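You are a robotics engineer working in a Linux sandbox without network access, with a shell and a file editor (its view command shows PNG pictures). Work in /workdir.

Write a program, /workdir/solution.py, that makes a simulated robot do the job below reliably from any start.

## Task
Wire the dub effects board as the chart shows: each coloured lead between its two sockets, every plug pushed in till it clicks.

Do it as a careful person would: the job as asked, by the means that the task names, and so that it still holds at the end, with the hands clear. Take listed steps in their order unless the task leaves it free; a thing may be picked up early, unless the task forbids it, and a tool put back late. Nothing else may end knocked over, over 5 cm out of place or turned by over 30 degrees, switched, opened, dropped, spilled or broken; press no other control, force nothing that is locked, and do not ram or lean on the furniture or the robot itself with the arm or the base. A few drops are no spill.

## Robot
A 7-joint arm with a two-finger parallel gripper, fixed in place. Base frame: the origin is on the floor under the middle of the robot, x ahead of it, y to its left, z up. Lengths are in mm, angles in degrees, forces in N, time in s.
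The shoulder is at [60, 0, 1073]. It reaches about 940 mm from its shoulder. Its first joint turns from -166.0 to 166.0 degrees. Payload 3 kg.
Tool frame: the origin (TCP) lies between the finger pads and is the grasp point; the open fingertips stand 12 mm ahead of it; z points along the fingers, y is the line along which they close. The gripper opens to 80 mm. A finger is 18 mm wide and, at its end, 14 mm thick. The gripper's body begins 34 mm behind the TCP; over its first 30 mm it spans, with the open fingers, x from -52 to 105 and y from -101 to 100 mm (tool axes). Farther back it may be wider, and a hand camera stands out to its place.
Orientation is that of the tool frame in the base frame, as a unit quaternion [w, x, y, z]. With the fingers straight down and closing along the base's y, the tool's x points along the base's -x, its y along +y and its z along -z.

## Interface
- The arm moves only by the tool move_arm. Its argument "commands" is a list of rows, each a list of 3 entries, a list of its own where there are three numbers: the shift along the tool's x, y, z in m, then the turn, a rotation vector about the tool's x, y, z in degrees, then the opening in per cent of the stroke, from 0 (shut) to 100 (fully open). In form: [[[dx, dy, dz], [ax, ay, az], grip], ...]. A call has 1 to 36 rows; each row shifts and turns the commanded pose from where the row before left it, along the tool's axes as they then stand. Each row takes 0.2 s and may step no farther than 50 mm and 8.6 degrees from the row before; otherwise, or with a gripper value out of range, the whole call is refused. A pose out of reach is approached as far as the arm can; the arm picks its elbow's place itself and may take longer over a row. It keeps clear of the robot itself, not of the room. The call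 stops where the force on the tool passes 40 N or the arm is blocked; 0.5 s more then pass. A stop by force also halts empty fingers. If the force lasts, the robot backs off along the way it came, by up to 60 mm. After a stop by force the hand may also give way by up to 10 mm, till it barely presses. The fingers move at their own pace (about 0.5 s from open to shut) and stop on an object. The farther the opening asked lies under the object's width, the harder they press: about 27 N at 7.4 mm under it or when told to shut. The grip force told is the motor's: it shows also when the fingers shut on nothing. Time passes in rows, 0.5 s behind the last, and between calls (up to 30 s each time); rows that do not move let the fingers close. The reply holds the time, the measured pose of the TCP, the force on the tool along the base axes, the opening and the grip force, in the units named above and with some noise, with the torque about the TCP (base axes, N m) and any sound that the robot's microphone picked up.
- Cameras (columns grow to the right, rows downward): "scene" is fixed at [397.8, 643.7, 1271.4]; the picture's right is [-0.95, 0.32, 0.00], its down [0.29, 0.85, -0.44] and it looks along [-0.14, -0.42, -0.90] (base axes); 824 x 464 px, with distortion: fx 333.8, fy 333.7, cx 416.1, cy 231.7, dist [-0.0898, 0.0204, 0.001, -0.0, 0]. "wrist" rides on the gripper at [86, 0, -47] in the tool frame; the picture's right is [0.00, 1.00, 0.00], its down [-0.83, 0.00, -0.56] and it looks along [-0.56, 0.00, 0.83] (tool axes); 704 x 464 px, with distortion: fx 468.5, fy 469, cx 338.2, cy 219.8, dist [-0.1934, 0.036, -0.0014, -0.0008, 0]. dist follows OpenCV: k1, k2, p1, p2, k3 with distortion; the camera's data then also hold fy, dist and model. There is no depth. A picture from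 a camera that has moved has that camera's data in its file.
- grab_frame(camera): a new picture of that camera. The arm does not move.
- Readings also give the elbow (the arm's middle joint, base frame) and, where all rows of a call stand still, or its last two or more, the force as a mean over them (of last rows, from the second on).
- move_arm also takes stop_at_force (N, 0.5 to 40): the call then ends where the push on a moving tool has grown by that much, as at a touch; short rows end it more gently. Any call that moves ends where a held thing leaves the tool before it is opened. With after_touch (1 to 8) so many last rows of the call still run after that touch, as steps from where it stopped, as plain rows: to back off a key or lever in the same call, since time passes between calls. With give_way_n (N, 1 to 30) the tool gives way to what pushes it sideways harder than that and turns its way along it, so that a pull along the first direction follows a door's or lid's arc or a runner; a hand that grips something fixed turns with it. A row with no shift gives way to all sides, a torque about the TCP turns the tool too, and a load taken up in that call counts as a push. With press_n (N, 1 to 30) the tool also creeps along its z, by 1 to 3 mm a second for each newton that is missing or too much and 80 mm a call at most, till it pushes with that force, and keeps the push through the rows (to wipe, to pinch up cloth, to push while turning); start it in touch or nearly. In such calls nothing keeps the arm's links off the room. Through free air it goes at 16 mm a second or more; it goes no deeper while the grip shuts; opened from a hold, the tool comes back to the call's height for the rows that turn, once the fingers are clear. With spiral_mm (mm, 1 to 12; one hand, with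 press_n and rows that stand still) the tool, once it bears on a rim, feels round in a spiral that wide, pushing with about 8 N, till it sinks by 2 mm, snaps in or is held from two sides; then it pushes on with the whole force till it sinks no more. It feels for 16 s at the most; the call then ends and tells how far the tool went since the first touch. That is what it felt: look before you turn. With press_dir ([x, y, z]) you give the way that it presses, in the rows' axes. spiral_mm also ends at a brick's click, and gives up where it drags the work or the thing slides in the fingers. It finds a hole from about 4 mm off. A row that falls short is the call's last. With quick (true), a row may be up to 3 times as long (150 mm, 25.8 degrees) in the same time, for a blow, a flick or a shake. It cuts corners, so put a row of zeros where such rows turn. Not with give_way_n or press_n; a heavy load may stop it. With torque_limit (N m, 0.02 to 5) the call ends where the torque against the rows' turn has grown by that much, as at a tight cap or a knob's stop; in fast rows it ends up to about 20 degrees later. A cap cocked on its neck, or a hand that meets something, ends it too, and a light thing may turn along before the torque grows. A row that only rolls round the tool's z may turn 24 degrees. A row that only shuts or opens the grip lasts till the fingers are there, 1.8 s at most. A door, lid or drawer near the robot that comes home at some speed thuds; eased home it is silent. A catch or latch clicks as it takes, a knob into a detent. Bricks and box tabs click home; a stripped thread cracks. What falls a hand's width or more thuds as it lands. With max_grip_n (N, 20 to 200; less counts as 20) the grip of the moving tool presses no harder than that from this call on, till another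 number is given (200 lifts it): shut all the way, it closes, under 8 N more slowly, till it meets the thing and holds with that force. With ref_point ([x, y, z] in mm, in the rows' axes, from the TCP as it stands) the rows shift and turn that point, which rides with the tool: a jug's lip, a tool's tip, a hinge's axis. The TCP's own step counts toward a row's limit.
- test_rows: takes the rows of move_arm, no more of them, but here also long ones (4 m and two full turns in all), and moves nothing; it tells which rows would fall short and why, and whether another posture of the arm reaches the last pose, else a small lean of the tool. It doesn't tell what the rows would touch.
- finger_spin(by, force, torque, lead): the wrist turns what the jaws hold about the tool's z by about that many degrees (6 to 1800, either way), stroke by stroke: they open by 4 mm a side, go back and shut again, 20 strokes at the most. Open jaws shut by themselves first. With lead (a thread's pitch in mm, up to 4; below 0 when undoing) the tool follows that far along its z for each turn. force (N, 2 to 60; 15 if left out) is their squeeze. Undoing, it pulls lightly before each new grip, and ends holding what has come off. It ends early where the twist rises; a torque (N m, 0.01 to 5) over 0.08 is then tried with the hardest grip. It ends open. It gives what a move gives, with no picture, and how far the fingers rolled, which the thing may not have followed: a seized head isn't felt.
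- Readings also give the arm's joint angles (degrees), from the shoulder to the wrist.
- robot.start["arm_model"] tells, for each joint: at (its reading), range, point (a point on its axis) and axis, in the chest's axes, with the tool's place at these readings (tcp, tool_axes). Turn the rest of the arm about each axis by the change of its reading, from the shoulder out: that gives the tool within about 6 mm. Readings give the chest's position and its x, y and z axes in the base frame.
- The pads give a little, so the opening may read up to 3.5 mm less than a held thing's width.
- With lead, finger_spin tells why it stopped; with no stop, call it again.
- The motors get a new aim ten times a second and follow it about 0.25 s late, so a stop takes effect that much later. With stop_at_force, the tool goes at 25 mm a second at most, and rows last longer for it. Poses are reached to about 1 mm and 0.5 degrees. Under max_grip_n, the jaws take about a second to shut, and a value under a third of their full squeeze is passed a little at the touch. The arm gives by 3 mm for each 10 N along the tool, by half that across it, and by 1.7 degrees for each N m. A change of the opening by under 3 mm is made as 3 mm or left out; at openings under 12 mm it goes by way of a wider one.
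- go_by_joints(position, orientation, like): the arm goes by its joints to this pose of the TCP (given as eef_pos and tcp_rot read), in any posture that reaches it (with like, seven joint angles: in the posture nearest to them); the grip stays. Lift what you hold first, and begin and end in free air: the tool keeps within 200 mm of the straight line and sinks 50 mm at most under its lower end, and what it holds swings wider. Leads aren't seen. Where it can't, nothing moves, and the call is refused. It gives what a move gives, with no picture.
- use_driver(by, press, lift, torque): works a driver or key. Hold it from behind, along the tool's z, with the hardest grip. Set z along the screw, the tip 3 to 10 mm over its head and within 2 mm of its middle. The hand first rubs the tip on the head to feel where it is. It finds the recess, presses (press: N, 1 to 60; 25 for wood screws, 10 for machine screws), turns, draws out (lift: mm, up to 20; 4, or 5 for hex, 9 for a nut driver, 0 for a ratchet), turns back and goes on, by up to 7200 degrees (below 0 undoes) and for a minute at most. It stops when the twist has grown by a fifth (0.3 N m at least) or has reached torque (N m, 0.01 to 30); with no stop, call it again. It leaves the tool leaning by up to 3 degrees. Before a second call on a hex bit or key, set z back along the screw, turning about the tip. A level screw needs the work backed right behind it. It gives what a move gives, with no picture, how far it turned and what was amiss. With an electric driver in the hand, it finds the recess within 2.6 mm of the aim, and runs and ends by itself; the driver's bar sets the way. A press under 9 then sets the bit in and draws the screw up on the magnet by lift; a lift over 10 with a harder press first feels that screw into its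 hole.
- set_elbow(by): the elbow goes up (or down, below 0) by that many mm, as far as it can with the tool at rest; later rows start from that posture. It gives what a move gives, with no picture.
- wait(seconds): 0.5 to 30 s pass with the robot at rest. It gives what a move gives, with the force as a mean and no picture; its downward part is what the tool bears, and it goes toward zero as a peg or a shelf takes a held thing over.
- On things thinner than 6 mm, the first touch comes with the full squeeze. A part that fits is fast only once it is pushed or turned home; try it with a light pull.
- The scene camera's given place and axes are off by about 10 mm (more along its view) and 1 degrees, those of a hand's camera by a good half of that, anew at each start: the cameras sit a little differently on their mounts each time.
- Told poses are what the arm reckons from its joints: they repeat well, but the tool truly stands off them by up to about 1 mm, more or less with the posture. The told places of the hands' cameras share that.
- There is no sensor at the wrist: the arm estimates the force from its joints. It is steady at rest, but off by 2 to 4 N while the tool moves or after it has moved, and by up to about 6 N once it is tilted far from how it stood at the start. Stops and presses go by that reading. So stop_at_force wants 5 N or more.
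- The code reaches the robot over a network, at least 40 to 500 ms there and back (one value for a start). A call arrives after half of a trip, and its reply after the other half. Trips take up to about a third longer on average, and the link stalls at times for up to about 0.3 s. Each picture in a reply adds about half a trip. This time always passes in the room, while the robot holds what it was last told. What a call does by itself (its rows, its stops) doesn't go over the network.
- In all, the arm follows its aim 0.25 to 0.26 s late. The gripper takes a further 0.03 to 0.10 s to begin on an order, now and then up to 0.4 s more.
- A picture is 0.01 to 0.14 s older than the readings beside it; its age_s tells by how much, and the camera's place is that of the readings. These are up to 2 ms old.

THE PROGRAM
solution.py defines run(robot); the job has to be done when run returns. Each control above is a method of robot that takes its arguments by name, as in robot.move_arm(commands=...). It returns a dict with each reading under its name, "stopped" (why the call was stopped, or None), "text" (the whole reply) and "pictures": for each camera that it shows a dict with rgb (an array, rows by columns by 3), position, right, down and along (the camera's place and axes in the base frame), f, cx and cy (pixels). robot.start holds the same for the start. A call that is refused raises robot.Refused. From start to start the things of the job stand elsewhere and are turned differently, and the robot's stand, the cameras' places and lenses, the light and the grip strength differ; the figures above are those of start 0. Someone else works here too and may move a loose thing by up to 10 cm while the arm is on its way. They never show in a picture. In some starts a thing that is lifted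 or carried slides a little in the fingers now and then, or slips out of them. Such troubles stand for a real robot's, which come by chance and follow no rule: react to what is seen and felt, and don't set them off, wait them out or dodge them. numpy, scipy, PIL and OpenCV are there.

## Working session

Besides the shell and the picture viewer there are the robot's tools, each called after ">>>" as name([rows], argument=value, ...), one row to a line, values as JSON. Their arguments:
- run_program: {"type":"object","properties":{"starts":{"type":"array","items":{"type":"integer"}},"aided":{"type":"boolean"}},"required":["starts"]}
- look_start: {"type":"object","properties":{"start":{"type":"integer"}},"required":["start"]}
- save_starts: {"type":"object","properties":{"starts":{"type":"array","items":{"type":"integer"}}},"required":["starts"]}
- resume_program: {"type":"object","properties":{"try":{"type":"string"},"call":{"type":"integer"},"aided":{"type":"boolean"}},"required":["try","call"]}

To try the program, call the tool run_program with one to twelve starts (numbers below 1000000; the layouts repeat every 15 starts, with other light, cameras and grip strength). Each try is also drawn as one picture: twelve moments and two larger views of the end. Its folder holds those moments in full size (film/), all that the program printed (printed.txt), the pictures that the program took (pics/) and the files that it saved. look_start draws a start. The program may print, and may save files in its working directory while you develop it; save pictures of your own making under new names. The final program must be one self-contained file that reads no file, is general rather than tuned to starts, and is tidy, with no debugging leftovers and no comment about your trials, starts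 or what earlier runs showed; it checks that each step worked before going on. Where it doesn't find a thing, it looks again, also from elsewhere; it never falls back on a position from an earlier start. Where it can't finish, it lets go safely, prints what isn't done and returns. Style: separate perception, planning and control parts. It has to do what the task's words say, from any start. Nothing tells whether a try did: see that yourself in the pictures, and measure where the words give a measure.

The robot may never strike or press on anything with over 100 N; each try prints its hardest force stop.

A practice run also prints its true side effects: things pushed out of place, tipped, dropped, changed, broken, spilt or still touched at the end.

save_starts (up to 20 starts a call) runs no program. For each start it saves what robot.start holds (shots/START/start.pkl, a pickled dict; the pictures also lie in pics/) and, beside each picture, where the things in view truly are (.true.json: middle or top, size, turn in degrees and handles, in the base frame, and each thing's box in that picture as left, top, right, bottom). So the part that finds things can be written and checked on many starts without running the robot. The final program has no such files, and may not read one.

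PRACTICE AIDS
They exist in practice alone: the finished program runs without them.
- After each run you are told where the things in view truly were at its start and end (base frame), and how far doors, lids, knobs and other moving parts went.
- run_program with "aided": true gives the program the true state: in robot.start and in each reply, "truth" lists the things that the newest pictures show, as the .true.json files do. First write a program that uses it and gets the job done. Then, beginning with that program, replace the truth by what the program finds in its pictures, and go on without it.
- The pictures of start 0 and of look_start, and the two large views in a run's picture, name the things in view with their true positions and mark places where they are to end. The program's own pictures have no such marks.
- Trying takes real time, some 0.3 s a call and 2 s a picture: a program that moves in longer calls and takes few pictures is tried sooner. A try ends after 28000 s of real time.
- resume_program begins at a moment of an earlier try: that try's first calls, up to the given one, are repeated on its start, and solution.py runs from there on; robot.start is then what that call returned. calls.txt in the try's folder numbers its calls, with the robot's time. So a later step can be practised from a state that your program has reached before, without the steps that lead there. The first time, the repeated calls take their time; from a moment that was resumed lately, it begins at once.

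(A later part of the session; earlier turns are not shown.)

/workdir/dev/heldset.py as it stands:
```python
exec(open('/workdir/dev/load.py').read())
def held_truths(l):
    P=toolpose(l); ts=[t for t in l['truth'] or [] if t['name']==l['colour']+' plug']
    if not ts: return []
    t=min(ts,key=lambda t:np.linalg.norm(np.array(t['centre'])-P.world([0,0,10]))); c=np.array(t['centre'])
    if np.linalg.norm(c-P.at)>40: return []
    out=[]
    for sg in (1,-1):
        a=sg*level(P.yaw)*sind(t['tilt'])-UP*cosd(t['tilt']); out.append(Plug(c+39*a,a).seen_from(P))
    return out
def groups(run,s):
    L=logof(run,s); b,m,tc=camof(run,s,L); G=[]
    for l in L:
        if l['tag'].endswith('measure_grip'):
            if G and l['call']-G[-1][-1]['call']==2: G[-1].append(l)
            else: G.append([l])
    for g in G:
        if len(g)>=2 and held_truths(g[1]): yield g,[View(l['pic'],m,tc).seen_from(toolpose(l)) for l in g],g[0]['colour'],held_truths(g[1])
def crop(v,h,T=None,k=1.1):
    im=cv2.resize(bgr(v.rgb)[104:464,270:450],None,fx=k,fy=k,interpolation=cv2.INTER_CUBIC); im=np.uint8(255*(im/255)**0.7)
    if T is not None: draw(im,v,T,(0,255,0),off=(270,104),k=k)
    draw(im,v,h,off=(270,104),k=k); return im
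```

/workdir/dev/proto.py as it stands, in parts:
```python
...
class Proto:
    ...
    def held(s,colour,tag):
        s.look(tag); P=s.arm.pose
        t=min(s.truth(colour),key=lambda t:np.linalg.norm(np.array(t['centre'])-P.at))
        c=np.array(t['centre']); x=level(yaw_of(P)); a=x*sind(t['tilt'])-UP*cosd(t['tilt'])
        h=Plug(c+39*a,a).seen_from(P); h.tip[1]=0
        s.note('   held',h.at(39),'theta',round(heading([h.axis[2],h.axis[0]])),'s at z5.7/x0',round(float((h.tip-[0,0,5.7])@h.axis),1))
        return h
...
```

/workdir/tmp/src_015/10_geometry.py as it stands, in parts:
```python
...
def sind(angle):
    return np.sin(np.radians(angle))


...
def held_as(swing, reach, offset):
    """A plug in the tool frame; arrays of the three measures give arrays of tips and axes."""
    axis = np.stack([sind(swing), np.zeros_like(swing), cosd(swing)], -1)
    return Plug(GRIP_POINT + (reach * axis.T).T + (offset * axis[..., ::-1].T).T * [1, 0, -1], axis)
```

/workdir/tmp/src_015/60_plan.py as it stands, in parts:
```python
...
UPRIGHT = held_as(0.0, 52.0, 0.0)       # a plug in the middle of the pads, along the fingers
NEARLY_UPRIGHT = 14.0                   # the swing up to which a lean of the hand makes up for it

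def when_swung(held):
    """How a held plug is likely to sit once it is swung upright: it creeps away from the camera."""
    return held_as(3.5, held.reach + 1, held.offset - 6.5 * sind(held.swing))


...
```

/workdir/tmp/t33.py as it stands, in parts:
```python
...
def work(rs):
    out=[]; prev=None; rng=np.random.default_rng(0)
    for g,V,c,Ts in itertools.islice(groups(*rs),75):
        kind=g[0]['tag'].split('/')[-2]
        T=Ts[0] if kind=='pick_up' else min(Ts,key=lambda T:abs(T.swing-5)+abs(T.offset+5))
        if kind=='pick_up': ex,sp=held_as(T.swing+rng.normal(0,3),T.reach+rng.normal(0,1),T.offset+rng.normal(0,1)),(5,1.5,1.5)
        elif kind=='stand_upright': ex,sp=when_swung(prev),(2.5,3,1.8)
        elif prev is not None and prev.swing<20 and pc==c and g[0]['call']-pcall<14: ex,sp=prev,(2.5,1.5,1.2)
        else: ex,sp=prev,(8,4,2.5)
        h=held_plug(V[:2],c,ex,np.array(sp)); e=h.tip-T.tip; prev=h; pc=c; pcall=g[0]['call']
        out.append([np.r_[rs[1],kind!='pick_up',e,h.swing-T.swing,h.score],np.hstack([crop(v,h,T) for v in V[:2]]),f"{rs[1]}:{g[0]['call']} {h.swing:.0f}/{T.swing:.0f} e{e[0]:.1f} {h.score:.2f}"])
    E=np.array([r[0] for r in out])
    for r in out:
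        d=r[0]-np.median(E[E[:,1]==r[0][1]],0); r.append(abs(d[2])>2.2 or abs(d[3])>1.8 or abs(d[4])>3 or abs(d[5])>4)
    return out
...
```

```bash
cd /workdir && awk -F'[][]' '$2>=340 && $2<=470' runs/015_start7/notes.txt | cut -c1-230; echo; awk -F'[][]' '$2>=195 && $2<=250' runs/015_start9/notes.txt | cut -c1-230; cat tmp/t42.py
```

```text
[345]    ! move_arm  snap t562 at(-51,79,29) F(-1,1,14) gap14.0 q(29,40,21,108,-14,34,-77)
[346] push_home CH 2 True t563 at(-51,79,29) F(3,2,5) gap14.0 q(29,40,21,108,-14,34,-77)
[351] height_in_socket CH 2 0.0
[355] look_round green (-290,48,345) ['(-216,-18,-29)h-114d-1s1.00'] T:(-216,-18,-32)t85 (-57,80,9)t1
[359] grip_standing t593 at(-57,80,31) F(-4,0,7) gap13.8 q(49,38,2,107,-2,35,-82)
[359] grip_in t593 at(-57,80,31) F(-4,0,7) gap13.8 q(49,38,2,107,-2,35,-82)
[365]    ! move_arm  pop t597 at(-57,80,53) F(-1,-1,-1) gap13.8 q(49,35,3,108,-3,37,-82)
[366] pull_out t599 at(-57,79,102) F(0,1,-2) gap13.8 q(48,29,3,109,-3,42,-82)
[370] lay_out t620 at(-56,80,140) F(0,1,0) gap13.8 q(48,26,4,108,-3,46,-82)
[374] held_plug sw1 reach61.0 grip(-4.7,5.8) tip[-3.7 -0.1 66.7] sc1.29 n2 T:sw1 reach54.1 grip(1.1,5.7) tip[ 1.9  0.1 59.8]
[379] feed_pin CH 2 yaw0 t632 at(-51,80,61) F(1,-2,6) gap13.8 q(47,34,4,108,-2,38,-84)
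[388] push_home CH 2 False t647 at(-50,79,60) F(2,4,8) gap13.8 q(47,34,4,109,-1,37,-84)
[389] pull_out t649 at(-49,78,105) F(0,0,-1) gap13.8 q(46,29,4,109,-1,42,-84)
[393] held_plug sw0 reach60.7 grip(-5.2,5.7) tip[-4.9  0.1 66.4] sc1.35 n2 T:sw4 reach53.9 grip(0.4,5.7) tip[ 4.   0.7 59.5]
[398] feed_pin CH 2 yaw-30 t662 at(-51,78,60) F(0,-1,4) gap13.8 q(51,34,-1,109,1,38,-55)
[407] push_home CH 2 False t678 at(-52,77,60) F(3,2,6) gap13.8 q(52,33,-1,110,1,36,-55)
[408] pull_out t680 at(-51,74,106) F(1,0,-2) gap13.8 q(51,28,0,110,1,42,-55)
[412] held_plug sw2 reach60.1 grip(-5.1,5.9) tip[-3.4  0.1 65.9] sc1.32 n2 T:sw1 reach54.1 grip(0.9,5.7) tip[ 2.2  0.1 59.8]
[417] feed_pin CH 2 yaw30 t693 at(-51,83,60) F(0,0,5) gap13.8 q(43,35,8,107,-5,40,-112)
[426] push_home CH 2 False t708 at(-49,83,60) F(3,2,8) gap13.8 q(42,35,8,107,-4,39,-112)
[427] pull_out t710 at(-48,81,104) F(1,0,-1) gap13.8 q(41,30,9,108,-4,44,-112)
[427] SETBACK insert the plug didn't go in t710 at(-48,81,104) F(1,0,-1) gap13.8 q(41,30,9,108,-4,44,-112)
[430]    ! move_arm stopped in row 10: the force on the tool changed by as much as was ask  t730 at(-264,91,20) F(0,0,2) gap13.8 q(58,49,12,89,-13,44,-89)
[432] put_down t733 at(-264,90,80) F(0,0,-1) gap44.8 q(56,42,14,91,-12,48,-89)
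[439] inspect 6 {} [] (-260,-95,-32) (-247,49,-32) (112,79,10) (158,0,9) (-119,-1,9) (-66,-1,9) (55,80,10) (117,-1,9) (373,23,-33) (412,12,-33)
[439] recover t747 at(-55,-58,219) F(0,0,-2) gap79.9 q(23,-5,32,138,-9,41,66)
[444] look_round green (-265,90,-28) ['(-247,49,-31)h93d-1s0.93', '(-266,-87,-35)h-78d52s0.61'] T:(-260,-95,-32)t90 (-247,49,-32)t90
[446] plug_again (-246,49,-32)h93d-1s1.00 T:(-260,-95,-32)t90 (-247,49,-32)t90
[448] plug_again (-246,49,-32)h93d0s0.90 T:(-260,-95,-32)t90 (-247,49,-32)t90
[452] pick open28 slide0 cost0.0 yaw93 dz0.6 t770 at(-245,37,12) F(1,0,0) gap13.8 q(37,48,34,103,-39,41,-136)
[455] held_plug sw93 reach49.3 grip(0.0,6.8) tip[49.3  0.6  4.6] sc1.21 n2 T:sw90 reach51.2 grip(-0.0,4.3) tip[51.2 -0.4  4.3]
[459] swing_upright t786 at(-204,-34,58) F(0,1,-2) gap14.0 q(67,28,5,117,-28,47,-43)
[462] held_plug sw6 reach53.6 grip(-7.6,6.5) tip[-1.7 -0.1 59.8] sc1.28 n2 T:sw5 reach53.0 grip(-6.7,6.3) tip[-1.9  0.3 59.1]
[465] lay_out t800 at(-55,81,139) F(1,1,0) gap14.0 q(47,26,4,108,-2,46,-83)
[469] held_plug sw7 reach53.3 grip(-7.9,6.7) tip[-1.4 -0.1 59.5] sc1.22 n2 T:sw8 reach53.0 grip(-7.2,6.7) tip[-0.3 -0.1 59.2]

[196]    ! move_arm  snap t409 at(-110,1,32) F(-2,-2,14) gap13.9 q(68,20,-1,141,12,18,-80)
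[197] push_home SAMPLER OUT True t410 at(-110,0,32) F(1,3,2) gap13.9 q(68,20,-1,141,12,18,-80)
[201] height_in_socket SAMPLER OUT 0.0
[205] look_round red (-290,30,345) ['(-221,105,-30)h101d9s1.00'] T:(-220,104,-31)t81 (-117,1,9)t0
[209] grip_standing t444 at(-120,1,31) F(-3,1,7) gap13.9 q(68,20,-1,140,0,20,-68)
[209] grip_in t444 at(-120,1,31) F(-3,1,7) gap13.9 q(68,20,-1,140,0,20,-68)
[215]    ! move_arm  pop t451 at(-119,1,53) F(0,1,1) gap13.9 q(67,17,0,140,0,23,-68)
[216] pull_out t453 at(-119,0,102) F(0,-1,0) gap13.9 q(67,10,0,141,0,30,-68)
[220] lay_out t474 at(-118,0,141) F(0,1,2) gap13.9 q(64,4,3,140,-1,36,-68)
[224] held_plug sw-1 reach57.4 grip(0.3,5.7) tip[-1.1 -0.1 63.1] sc1.22 n2 T:sw2 reach56.2 grip(2.2,5.6) tip[ 4.  -0.8 61.8]
[229] feed_pin SAMPLER OUT yaw0 t488 at(-119,0,55) F(0,2,2) gap13.9 q(67,16,0,140,-2,24,-66)
[237]    ! move_arm  snap t498 at(-120,1,31) F(1,0,12) gap13.9 q(67,20,0,139,-3,21,-65)
[238] push_home SAMPLER OUT True t500 at(-120,1,31) F(-1,2,5) gap13.9 q(67,20,0,139,-3,21,-65)
[242] height_in_socket SAMPLER OUT 0.5
[246] look_round red (-290,0,345) ['(-285,-1,-30)h-177d3s1.00'] T:(-286,-1,-31)t81 (-117,0,9)t0
[248] plug_again (-287,-1,-30)h-178d4s1.00 T:(-286,-1,-31)t81 (-117,0,9)t0
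[250] plug_again (-287,-1,-30)h-179d7s1.00 T:(-286,-1,-31)t81 (-117,0,9)t0
exec(open('/workdir/dev/load.py').read())
ims=[];lab=[]
for run,s,c in eval(sys.argv[1]):
    L=logof(run,s); b,m,tc=camof(run,s,L); i=[k for k,l in enumerate(L) if l['call']==c][0]
    V=[View(l['pic'],m,tc).seen_from(toolpose(l)) for l in L[i-1:i+1]]; T,col=true_held(L[i])
    h=held_plug(V,col,held_as(3.,57.4,-6.9),np.array((2.5,1.5,1.2)))
    print(h.swing,h.reach,h.offset,h.tip,h.score,'T',T.swing,T.reach,T.offset,T.tip)
    for v,p in ((V[0],h),(V[1],h),(V[1],T)):
        x0,y0=270,200; im=cv2.resize(bgr(v.rgb)[y0:y0+200,x0:x0+150],None,fx=3,fy=3,interpolation=cv2.INTER_CUBIC); draw(im,v,p,(0,0,255),(x0,y0),3); ims.append(im); lab.append(f"{s}:{c}")
mont(ims,3,'tmp/a.png',1,lab)
```

```bash
cd /workdir && python3 tmp/t42.py "[(15,7,374),(15,7,393)]"
```

```text
1.3269506082956737 61.017611655634646 -4.953536618426574 [-3.54 -0.09 66.82] 1.3262925694183327 T 0.8323694090661926 54.122139823282794 1.1333319423317483 [ 1.92  0.06 59.8 ]
0.5978562710928067 60.09318118969537 -5.09658816619641 [-4.47  0.01 65.84] 1.2914786599858625 T 3.894381927459017 53.94020576471362 0.3637341607205027 [ 4.03  0.73 59.49]
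```

View /workdir/tmp/a.png

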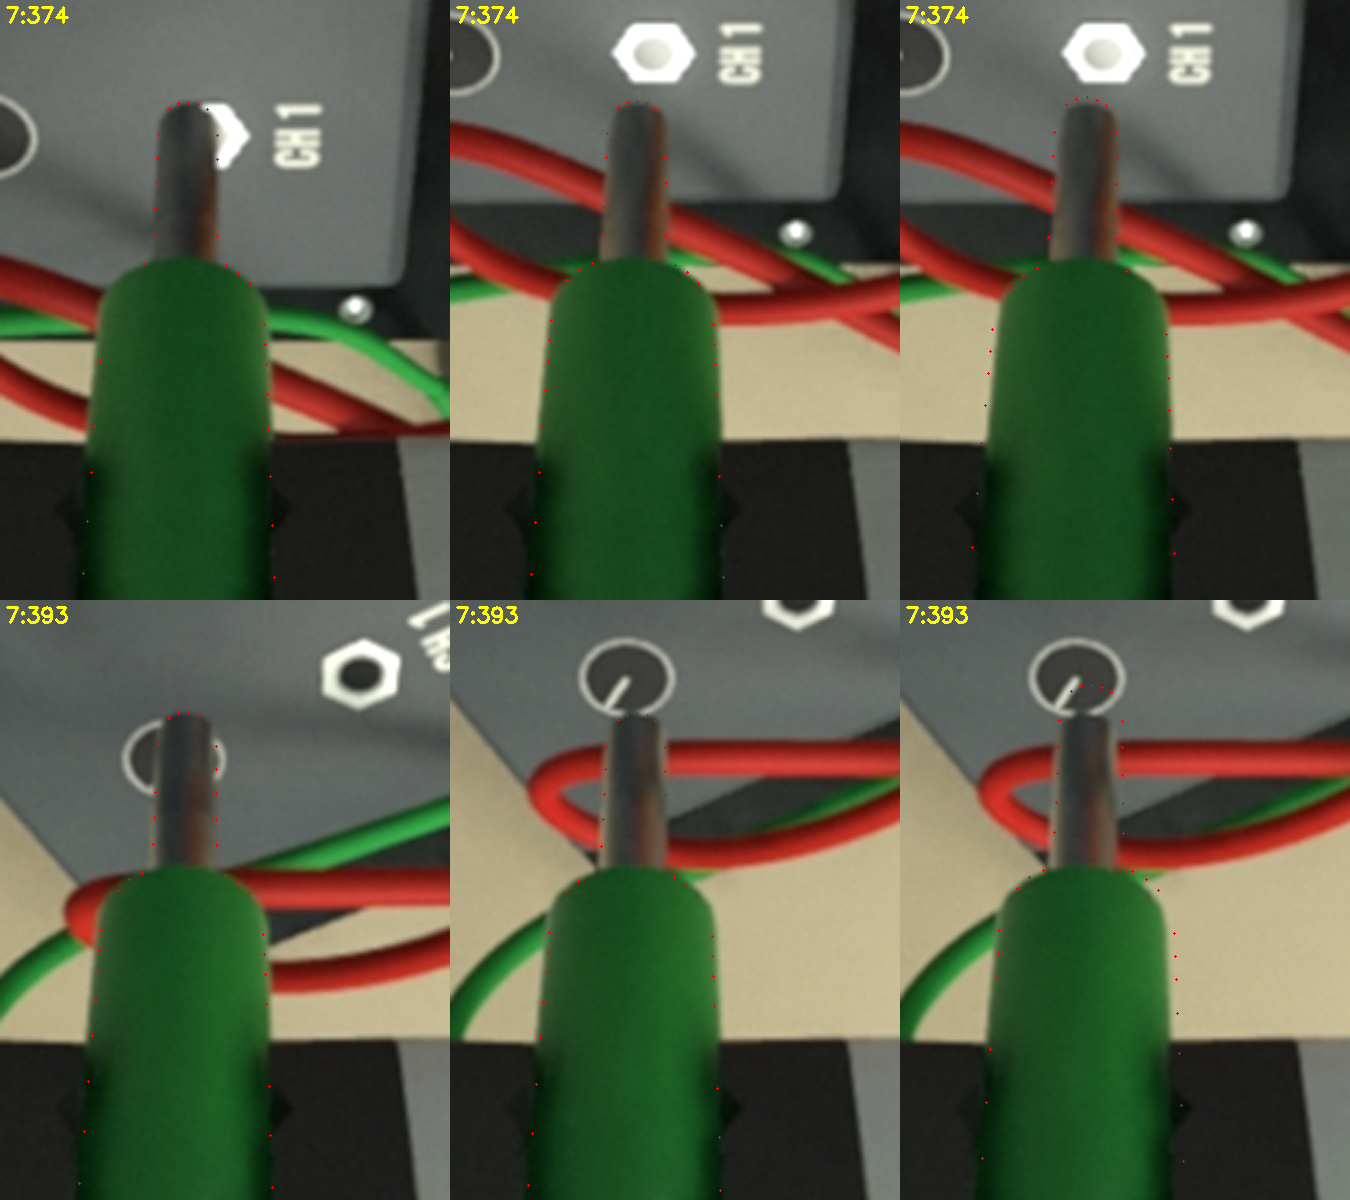

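```bash
cd /workdir && python3 - <<'E'
p='src/60_plan.py'; s=open(p).read()
s=s.replace('''    return held_as(3.5, held.reach + 1, held.offset - 6.5 * sind(held.swing))
''','''    part, spare = sind(held.swing), held.reach - UPRIGHT.reach
    return held_as(4.2 - 0.85 * np.clip(spare, -6, 6) * part, held.reach + (1.4 - held.offset) * part,
                   held.offset + (0.16 * spare - 0.25 * held.offset - 6.2) * part)
''')
s=s.replace('''NEARLY_UPRIGHT = 14.0 ''','''PULLED_OUT = held_as(1.0, 54.5, 0.5)    # the same once it has been drawn out of a socket
NEARLY_UPRIGHT = 14.0 ''')
open(p,'w').write(s)
p='tmp/t33.py'; s=open(p).read()
s=s.replace("        elif prev is not None and prev.swing<20","        elif T.offset>-1.5 and T.swing<6 and prev.offset<-3: ex,sp=PULLED_OUT,(2.5,1.5,1.2)\n        elif prev is not None and prev.swing<20")
open(p,'w').write(s)
E
cat tmp/t45.py; for d in 0.05; do python3 tmp/t33.py "[(15,s) for s in range(2,10)]" "SIZE_DOUBT=$d" 2>&1 | tail -25; done
```

```text
exec(open('/workdir/dev/load.py').read())
import re
R=[]
for d in sorted(glob.glob('runs/01[45]_*')):
    prev=None; sw=False
    for l in open(d+'/notes.txt'):
        m=re.search(r'held_plug sw(\S+) reach(\S+) grip\((\S+),(\S+)\).*T:sw(\S+) reach(\S+) grip\((\S+),(\S+)\)',l)
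        if 'swing_upright t' in l: sw=True
        if m:
            x=np.array(m.groups(),float); off=lambda s,gx,gz:gx*cosd(s)-(gz-5.7)*sind(s)
            cur=(x[0],x[1],off(x[0],x[2],x[3]),x[4],x[5],off(x[4],x[6],x[7]))
            if sw and prev and abs(cur[3])<15 and prev[3]>40: R.append(prev+cur)
            prev=cur; sw=False
R=np.array(R); print(len(R))
for name,X in (('true',R[:,3:6]),('est',R[:,:3])):
    A=np.c_[np.ones(len(R)),X[:,0]-90,X[:,1]-52,X[:,2]]
    for k,n in ((9,'swing'),(10,'reach'),(11,'offset')):
        c=np.linalg.lstsq(A,R[:,k],rcond=None)[0]; print(name,n,c,np.std(A@c-R[:,k]))
print('now',np.mean(R[:,1]+1-R[:,10]),np.std(R[:,1]+1-R[:,10]),np.mean(R[:,2]-6.5*sind(R[:,0])-R[:,11]),np.std(R[:,2]-6.5*sind(R[:,0])-R[:,11]))
print('measured',np.mean(R[:,6:9]-R[:,9:],0),np.std(R[:,6:9]-R[:,9:],0)); print('picked',np.mean(R[:,:3]-R[:,3:6],0),np.std(R[:,:3]-R[:,3:6],0))
o=np.argsort(R[:,5]); print(np.round(R[o][::4][:,[3,4,5,9,10,11]],1))
2.0 0 11 bad 3.0 [-0.32 -0.4  -1.13  0.12  1.18] [0.57 0.9  1.54 2.72 0.17] 0.7076900919330468
2.0 1 15 bad 1.0 [ 0.45 -0.01 -0.89  0.88  1.3 ] [1.06 0.51 0.64 0.57 0.1 ] 1.1179810130196488
3.0 0 10 bad 2.0 [-0.03  0.05  1.53 -0.97  1.23] [0.63 0.46 1.72 2.4  0.09] 0.9962658887539123
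3.0 1 16 bad 0.0 [ 0.06 -0.06  1.35  0.92  1.36] [1.21 0.3  0.76 0.47 0.07] 1.1900231207366347
4.0 0 11 bad 2.0 [-0.17 -0.1   0.52 -0.48  1.19] [0.76 0.49 2.03 2.46 0.12] 1.0125139401855723
4.0 1 15 bad 0.0 [-0.11  0.23  0.32  0.64  1.31] [1.19 0.47 0.84 0.67 0.13] 1.113792196556376
5.0 0 10 bad 1.0 [-0.69  0.19  1.2  -1.79  1.22] [0.65 0.43 1.56 1.67 0.09] 1.070060486046449
5.0 1 15 bad 0.0 [ 0.14  0.35 -0.23  0.77  1.39] [0.88 0.45 0.63 0.87 0.09] 1.1781029761057136
6.0 0 11 bad 1.0 [-0.85  0.04  0.55 -1.12  1.2 ] [0.41 0.44 1.35 1.84 0.13] 0.9289872554627481
6.0 1 17 bad 3.0 [ 1.62 -0.19 -0.65  1.05  1.38] [1.6  0.43 0.95 0.85 0.14] 0.9279454357675462
7.0 0 11 bad 3.0 [-0.56  0.05  0.81 -1.1   1.18] [0.68 0.4  2.57 3.23 0.1 ] 1.0359886309099144
7.0 1 21 bad 6.0 [0.17 0.09 0.11 0.55 1.32] [1.87 0.39 1.17 1.5  0.09] 1.1170343146624127
8.0 0 10 bad 1.0 [-0.23  0.37  0.57 -0.58  1.16] [0.5  0.59 1.31 1.74 0.13] 0.855280932876385
8.0 1 16 bad 3.0 [ 0.19 -0.13 -0.03  0.71  1.32] [1.36 0.74 0.93 0.94 0.09] 1.1268160682727786
9.0 0 10 bad 2.0 [-0.59  0.53 -0.69  0.76  1.23] [2.1  0.47 7.63 6.25 0.2 ] 0.5729662140453909
9.0 1 14 bad 2.0 [ 0.88  0.52 -1.09  0.64  1.4 ] [1.54 0.36 0.76 1.6  0.15] 0.8421959953609086
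['2:83 83/77 e0.0 0.71', '2:113 4/3 e2.8 1.35', '2:253 94/89 e-0.3 1.23', '2:482 93/87 e0.5 1.01', '3:123 94/90 e1.1 1.11', '3:397 94/89 e0.4 1.00', '4:223 68/74 e-2.0 1.21', '4:363 93/90 e0.4 1.02', '5:78 71/77 e-2.1 1.10', '6:161 94/90 e-0.1 1.10', '6:168 2/2 e-1.8 1.47', '6:229 12/11 e-2.2 1.41', '6:612 2/2 e-1.0 1.38', '7:174 76/81 e-1.6 1.18', '7:218 93/90 e-1.0 1.11', '7:314 97/90 e1.0 1.11', '7:321 0/4 e-4.3 1.27', '7:391 0/4 e-3.8 1.20', '7:410 -0/1 e-2.5 1.31', '7:460 7/5 e2.4 1.31', '7:467 8/6 e2.8 1.24', '7:693 5/4 e3.0 1.35', '8:151 5/6 e-2.5 1.38', '8:264 0/2 e-2.6 1.31', '8:351 3/3 e0.1 1.24', '8:435 85/81 e0.2 1.05', '9:144 115/118 e3.0 0.84', '9:222 -1/2 e-3.4 1.26', '9:255 80/83 e-1.4 1.22', '9:570 114/94 e-7.1 0.57']
```

```bash
cd /workdir && for d in 0.012; do python3 tmp/t33.py "[(15,s) for s in range(2,10)]" "SIZE_DOUBT=$d" 2>&1 | tail -25; done
```

```text
2.0 0 11 bad 3.0 [-0.77 -0.36 -0.23 -0.27  1.18] [ 8.3   0.85  7.24 23.04  0.19] 0.6576034001998574
2.0 1 15 bad 0.0 [ 0.05 -0.04 -1.08  0.67  1.31] [0.78 0.51 0.57 0.51 0.11] 1.1055861390888528
3.0 0 10 bad 2.0 [-0.4   0.04  1.63 -0.96  1.21] [0.58 0.46 1.54 2.46 0.08] 1.0146459492751467
3.0 1 16 bad 0.0 [ 0.11 -0.06  1.61  0.88  1.36] [0.96 0.3  0.67 0.49 0.07] 1.1970801122482844
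4.0 0 11 bad 2.0 [-0.45 -0.12  0.48 -0.48  1.19] [0.72 0.48 2.21 2.76 0.11] 1.0186317591625658
4.0 1 15 bad 0.0 [-0.04  0.23  0.26  0.46  1.3 ] [0.95 0.48 0.89 0.7  0.13] 1.1110296952086762
5.0 0 10 bad 1.0 [-0.6   0.2   1.02 -2.01  1.21] [0.76 0.4  1.82 1.84 0.09] 1.038671617550507
5.0 1 15 bad 0.0 [ 0.11  0.34 -0.25  0.59  1.37] [0.57 0.44 0.52 0.69 0.09] 1.1696244459158176
6.0 0 11 bad 1.0 [-0.93  0.05  0.31 -0.79  1.19] [0.36 0.66 1.42 2.01 0.1 ] 1.0337542175947134
6.0 1 17 bad 1.0 [ 0.2  -0.1   0.13  0.65  1.37] [1.72 0.43 0.8  1.05 0.14] 0.8996301669500018
7.0 0 11 bad 3.0 [-0.59  0.05  0.87 -0.81  1.2 ] [0.54 0.39 2.41 3.39 0.09] 1.0869341297130481
7.0 1 21 bad 3.0 [-0.2   0.12  0.32  0.61  1.33] [1.67 0.39 1.24 1.21 0.09] 1.0985254157451276
8.0 0 10 bad 0.0 [-0.44  0.34  0.55 -0.48  1.16] [0.37 0.51 0.77 1.25 0.13] 0.8395342187498858
8.0 1 16 bad 3.0 [ 0.   -0.18  0.23  0.53  1.32] [1.05 0.76 0.82 0.85 0.1 ] 1.1027666558495555
9.0 0 10 bad 1.0 [-0.69  0.52 -0.67  0.77  1.22] [2.08 0.46 7.64 6.38 0.19] 0.6079720813808347
9.0 1 14 bad 2.0 [ 0.76  0.56 -0.9   0.66  1.4 ] [1.51 0.37 0.75 1.62 0.16] 0.8249553253094879
['2:83 -2/77 e-29.6 0.66', '2:391 92/86 e0.1 1.15', '2:482 93/87 e-0.2 1.01', '3:123 94/90 e0.5 1.13', '3:397 94/89 e-0.9 1.01', '4:223 68/74 e-2.4 1.21', '4:363 96/90 e-0.4 1.05', '5:78 71/77 e-2.5 1.11', '6:161 94/90 e-0.7 1.10', '6:175 3/6 e-5.0 1.13', '7:174 76/81 e-2.0 1.16', '7:218 93/90 e-1.5 1.13', '7:314 97/90 e-0.5 1.10', '7:391 -0/4 e-5.6 1.26', '7:410 -0/1 e-3.5 1.32', '7:693 5/4 e2.1 1.36', '8:151 5/6 e-2.7 1.39', '8:264 0/2 e-2.2 1.30', '8:351 3/3 e0.3 1.25', '9:144 114/118 e2.6 0.82', '9:222 -1/2 e-4.0 1.26', '9:570 115/94 e-7.0 0.61']
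```

```bash
cd /workdir && cat dev/exp_push.py; sed -n 148,160p src/90_job.py; cat dev/notes.sh; ls runs | tail -12; cat runs/016*/printed.txt | head -70
```

```text
np.set_printoptions(precision=2, suppress=True, linewidth=200)
def run(robot):
    import re
    arm=Arm(robot); b=Board([511.0763343332947, 326.9636655548774, 769.8986019884632],-44.98938468153496); hand=Hand(arm,b); arm.opening=0.0
    mouth=b.socket("SAMPLER OUT"); P0=arm.pose; f=open('exp.txt','w')
    def log(tag):
        P=arm.pose; T=np.array(arm.reading['wrist_torque'])@P0.axes
        rv=lambda Q:Rotation.from_matrix(P0.axes.T@Q.axes).as_rotvec(degrees=True)
        print(tag,f"t{arm.reading['time']:.0f} aim{b.local(arm.aim.at)} at{b.local(P.at)} rot aim{rv(arm.aim)[:2]} at{rv(P)[:2]} F{arm.force@b.axes} T{T} {arm.reading.get('heard') or ''}",file=f,flush=True)
    def down(force,side,most=4.0):
        s=np.clip(side*arm.force[:2],-1.5,1.5)
        return np.r_[s,np.clip(AXIAL_GIVE*(arm.force[2]-force),-most,most)]
    def push(kind):
        clicks=arm.heard.count('snap'); stuck=0
        for i in range(16):
            before=arm.pose.at[2]; A=arm.aim.shifted(down(21,0.25 if kind=='A' else 0))
            if kind in 'CD':
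                ax,ay=(1.0,1.5) if kind=='C' else (2.0,2.0)
                arm.move(*[A.turned(A.axes[:,0],ax*sind(k),mouth).turned(A.axes[:,1],ay*cosd(k),mouth) for k in range(0,361,60)],A,swing=3)
            else: arm.move(A)
            log('  '+kind)
            if arm.heard.count('snap')>clicks: break
            if arm.force[2]>16 and arm.pose.at[2]>before-0.7:
                stuck+=1
                if stuck>2: break
                if kind in 'AB':
                    k=stuck%2
                    arm.move(*[arm.aim.turned(arm.aim.axes[:,k],w*(2,3)[k],mouth) for w in (1,-1,0)],swing=1.5); log('  rock'+'xy'[k])
                    if arm.heard.count('snap')>clicks: break
        arm.bear(3.0,most=9.0); log('  relax')
    def pull():
        for _ in range(14):
            if arm.pose.at[2]>P0.at[2]-4: break
            arm.bear(-21)
        log('  pulled'); arm.move(P0); arm.rest(2); log('  back')
    log('start')
    for roll,kind in ((0,'B'),(0,'C'),(1.5,'B'),(1.5,'C'),(-1.5,'B'),(-1.5,'C'),(-1.5,'D'),(0,'A')):
        print('== roll',roll,kind,file=f)
        arm.move(P0.turned(P0.axes[:,0],roll,mouth)); push(kind); pull()
    arm.open_to(24); arm.rise(100)
            self.failed_grasps.append(grasp)
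            raise
        return hand.measure_grip(colour, taken, SPREAD_PICKED)

    def stand_upright(self, colour, held, side, height):
        """Swing the plug until it points along the fingers."""
        for _ in range(3):
            if not sits_well(held):
                raise Setback("the plug sits badly in the fingers")
            if held.swing < NEARLY_UPRIGHT:
                return held
            self.hand.swing_upright(held, side, height)
            held, height = self.hand.measure_grip(colour, when_swung(held), SPREAD_SWUNG), 0
#!/bin/bash
# notes.sh run start [grep pattern]
cat /workdir/runs/$(printf %03d $1)_start$2/notes.txt | grep -E "${3:-.}" | cut -c1-200
014_start1
014_start2
014_start3
015_start2
015_start3
015_start4
015_start5
015_start6
015_start7
015_start8
015_start9
016_start8
```

```bash
cd /workdir && grep -v "relax\|pulled\|back" runs/016_start8/exp.txt | cut -c1-170 | awk '/==/{n=0; print} !/==/{a[n++]=$0} /snap/{print "   steps",n,$0} ' ; grep -c . runs/016_start8/exp.txt; sed -n '/roll -1.5 C/,/roll 0 A/p' runs/016_start8/exp.txt | cut -c1-170
```

```text
== roll 0 B
   steps 9   B t114 aim[-111.24   -0.15   24.82] at[-112.23    0.42   30.4 ] rot aim[0. 0.] at[ 0.01 -0.26] F[-1.98 -8.91 14.1 ] T[ 0.13 -0.12 -0.11] snap
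== roll 0 C
   steps 7   C t140 aim[-111.24   -0.15   26.06] at[-111.66   -0.01   30.  ] rot aim[-0.  0.] at[-0.02  0.25] F[-0.71 -5.8   9.9 ] T[-0.04 -0.11  0.01] snap
== roll 1.5 B
   steps 8   B t157 aim[-111.24   -1.54   24.96] at[-111.24   -0.71   29.8 ] rot aim[1.5 0. ] at[ 1.3  -0.17] F[-0.   -4.53 14.9 ] T[ 0.12 -0.01 -0.08] snap
== roll 1.5 C
   steps 7   C t183 aim[-111.24   -1.54   25.64] at[-111.1    -0.57   30.  ] rot aim[ 1.5 -0. ] at[1.53 0.11] F[-3.11 -6.5  12.1 ] T[0.01 0.12 0.06] snap
== roll -1.5 B
== roll -1.5 C
== roll -1.5 D
   steps 9   D t257 aim[-111.23    1.24   24.57] at[-110.81    0.7    29.6 ] rot aim[-1.5  0. ] at[-1.38 -0.05] F[  0.28 -12.59  18.1 ] T[ 0.08 -0.16 -0.02] snap
== roll 0 A
   steps 8   A t274 aim[-110.05   -3.14   25.9 ] at[-110.67   -0.57   29.7 ] rot aim[0. 0.] at[ 0.47 -0.07] F[-1.34  0.07  9.9 ] T[ 0.33 -0.23 -0.03] snap
97
== roll -1.5 C
  C t214 aim[-111.23    1.24   48.89] at[-111.1     1.83   49.9 ] rot aim[-1.5 -0. ] at[-1.55  0.15] F[-0.78 -4.17  3.7 ] T[ 0.19 -0.1   0.1 ] 
  C t216 aim[-111.23    1.24   44.89] at[-110.74    1.76   47.6 ] rot aim[-1.5 -0. ] at[-1.7   0.09] F[-1.42 -4.95  9.1 ] T[0.02 0.   0.06] 
  C t218 aim[-111.23    1.24   40.89] at[-110.74    0.77   42.3 ] rot aim[-1.5 -0. ] at[-1.38 -0.04] F[ 0.14 -6.65  6.6 ] T[ 0.07 -0.17  0.06] 
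  C t221 aim[-111.23    1.24   36.89] at[-110.95    1.12   41.2 ] rot aim[-1.5 -0. ] at[-1.62  0.3 ] F[ -1.63 -10.68  14.6 ] T[0.09 0.03 0.03] 
  C t223 aim[-111.23    1.24   34.33] at[-110.81    0.98   40.6 ] rot aim[-1.5 -0. ] at[-1.56  0.15] F[ -1.42 -12.02  19.4 ] T[ 0.13  0.03 -0.07] 
  C t226 aim[-111.23    1.24   33.69] at[-110.74    0.91   40.2 ] rot aim[-1.5 -0. ] at[-1.51  0.25] F[  1.13 -13.01  18.3 ] T[ 0.09 -0.45  0.04] 
  C t228 aim[-111.23    1.24   32.61] at[-111.1     1.12   39.6 ] rot aim[-1.5 -0. ] at[-1.55  0.15] F[ -1.77 -13.51  19.5 ] T[ 0.09 -0.18  0.02] 
  relax t229 aim[-111.23   -0.88   39.21] at[-111.02    0.63   39.7 ] rot aim[-1.5 -0. ] at[-1.24  0.27] F[-0.5  -1.34  4.7 ] T[ 0.26 -0.12  0.04] 
  pulled t232 aim[-111.92   -0.79   51.21] at[-110.88    0.49   51.1 ] rot aim[-1.5 -0. ] at[-1.5   0.25] F[-0.64 -0.64  1.7 ] T[0.23 0.01 0.12] 
  back t234 aim[-111.24   -0.15   52.9 ] at[-110.67    0.13   52.4 ] rot aim[-0.  0.] at[-0.4  -0.08] F[-0.78 -4.45  2.3 ] T[ 0.03 -0.02  0.1 ] 
== roll -1.5 D
  D t238 aim[-111.23    1.24   48.89] at[-110.46    1.62   49.8 ] rot aim[-1.5 -0. ] at[-1.42 -0.15] F[ 0.78 -4.6   5.  ] T[-0.   -0.18 -0.06] 
  D t240 aim[-111.23    1.24   44.89] at[-110.53    1.41   45.5 ] rot aim[-1.5 -0. ] at[-1.7   0.09] F[ 0.49 -7.57  6.1 ] T[0.14 0.03 0.16] 
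  D t242 aim[-111.23    1.24   40.89] at[-110.74    0.91   42.  ] rot aim[-1.5 -0. ] at[-1.69  0.09] F[ 0.56 -8.91  7.5 ] T[0.18 0.01 0.06] 
  D t245 aim[-111.23    1.24   36.89] at[-110.74    0.77   40.5 ] rot aim[-1.5 -0. ] at[-1.61  0.3 ] F[  0.78 -10.11  13.6 ] T[-0.04 -0.23 -0.01] 
  D t247 aim[-111.23    1.24   33.93] at[-110.67    0.84   39.6 ] rot aim[-1.5 -0. ] at[-1.55  0.15] F[  0.7  -15.42  20.8 ] T[-0.05 -0.01 -0.07] 
  D t250 aim[-111.23    1.24   33.85] at[-110.88    0.63   38.2 ] rot aim[-1.5  0. ] at[-1.57  0.4 ] F[  0.28 -12.02  16.6 ] T[ 0.09 -0.09 -0.01] 
  D t252 aim[-111.23    1.24   32.09] at[-110.74    0.63   34.4 ] rot aim[-1.5  0. ] at[-1.63 -0.06] F[ -0.64 -13.22  12.2 ] T[ 0.09 -0.09 -0.06] 
  D t254 aim[-111.23    1.24   28.57] at[-110.67    0.42   31.3 ] rot aim[-1.5  0. ] at[-1.61  0.3 ] F[ -0.92 -10.25  10.8 ] T[-0.07  0.11 -0.03] 
  D t257 aim[-111.23    1.24   24.57] at[-110.81    0.7    29.6 ] rot aim[-1.5  0. ] at[-1.38 -0.05] F[  0.28 -12.59  18.1 ] T[ 0.08 -0.16 -0.02] snap
  relax t258 aim[-111.23   -0.88   30.61] at[-110.81    0.28   29.7 ] rot aim[-1.5  0. ] at[-1.12 -0.03] F[ 0.92 -1.34  3.2 ] T[ 0.41 -0.24  0.07] 
  pulled t263 aim[-111.04   -0.61   50.61] at[-110.88    0.63   50.5 ] rot aim[-1.5  0. ] at[-1.38 -0.05] F[ 1.27 -3.11  2.1 ] T[ 0.26 -0.09  0.1 ] pop
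  back t265 aim[-111.24   -0.15   52.9 ] at[-111.02    0.06   52.  ] rot aim[-0.  0.] at[-0.27  0.24] F[ 0.14 -5.52  2.5 ] T[0.09 0.01 0.13] 
== roll 0 A
```

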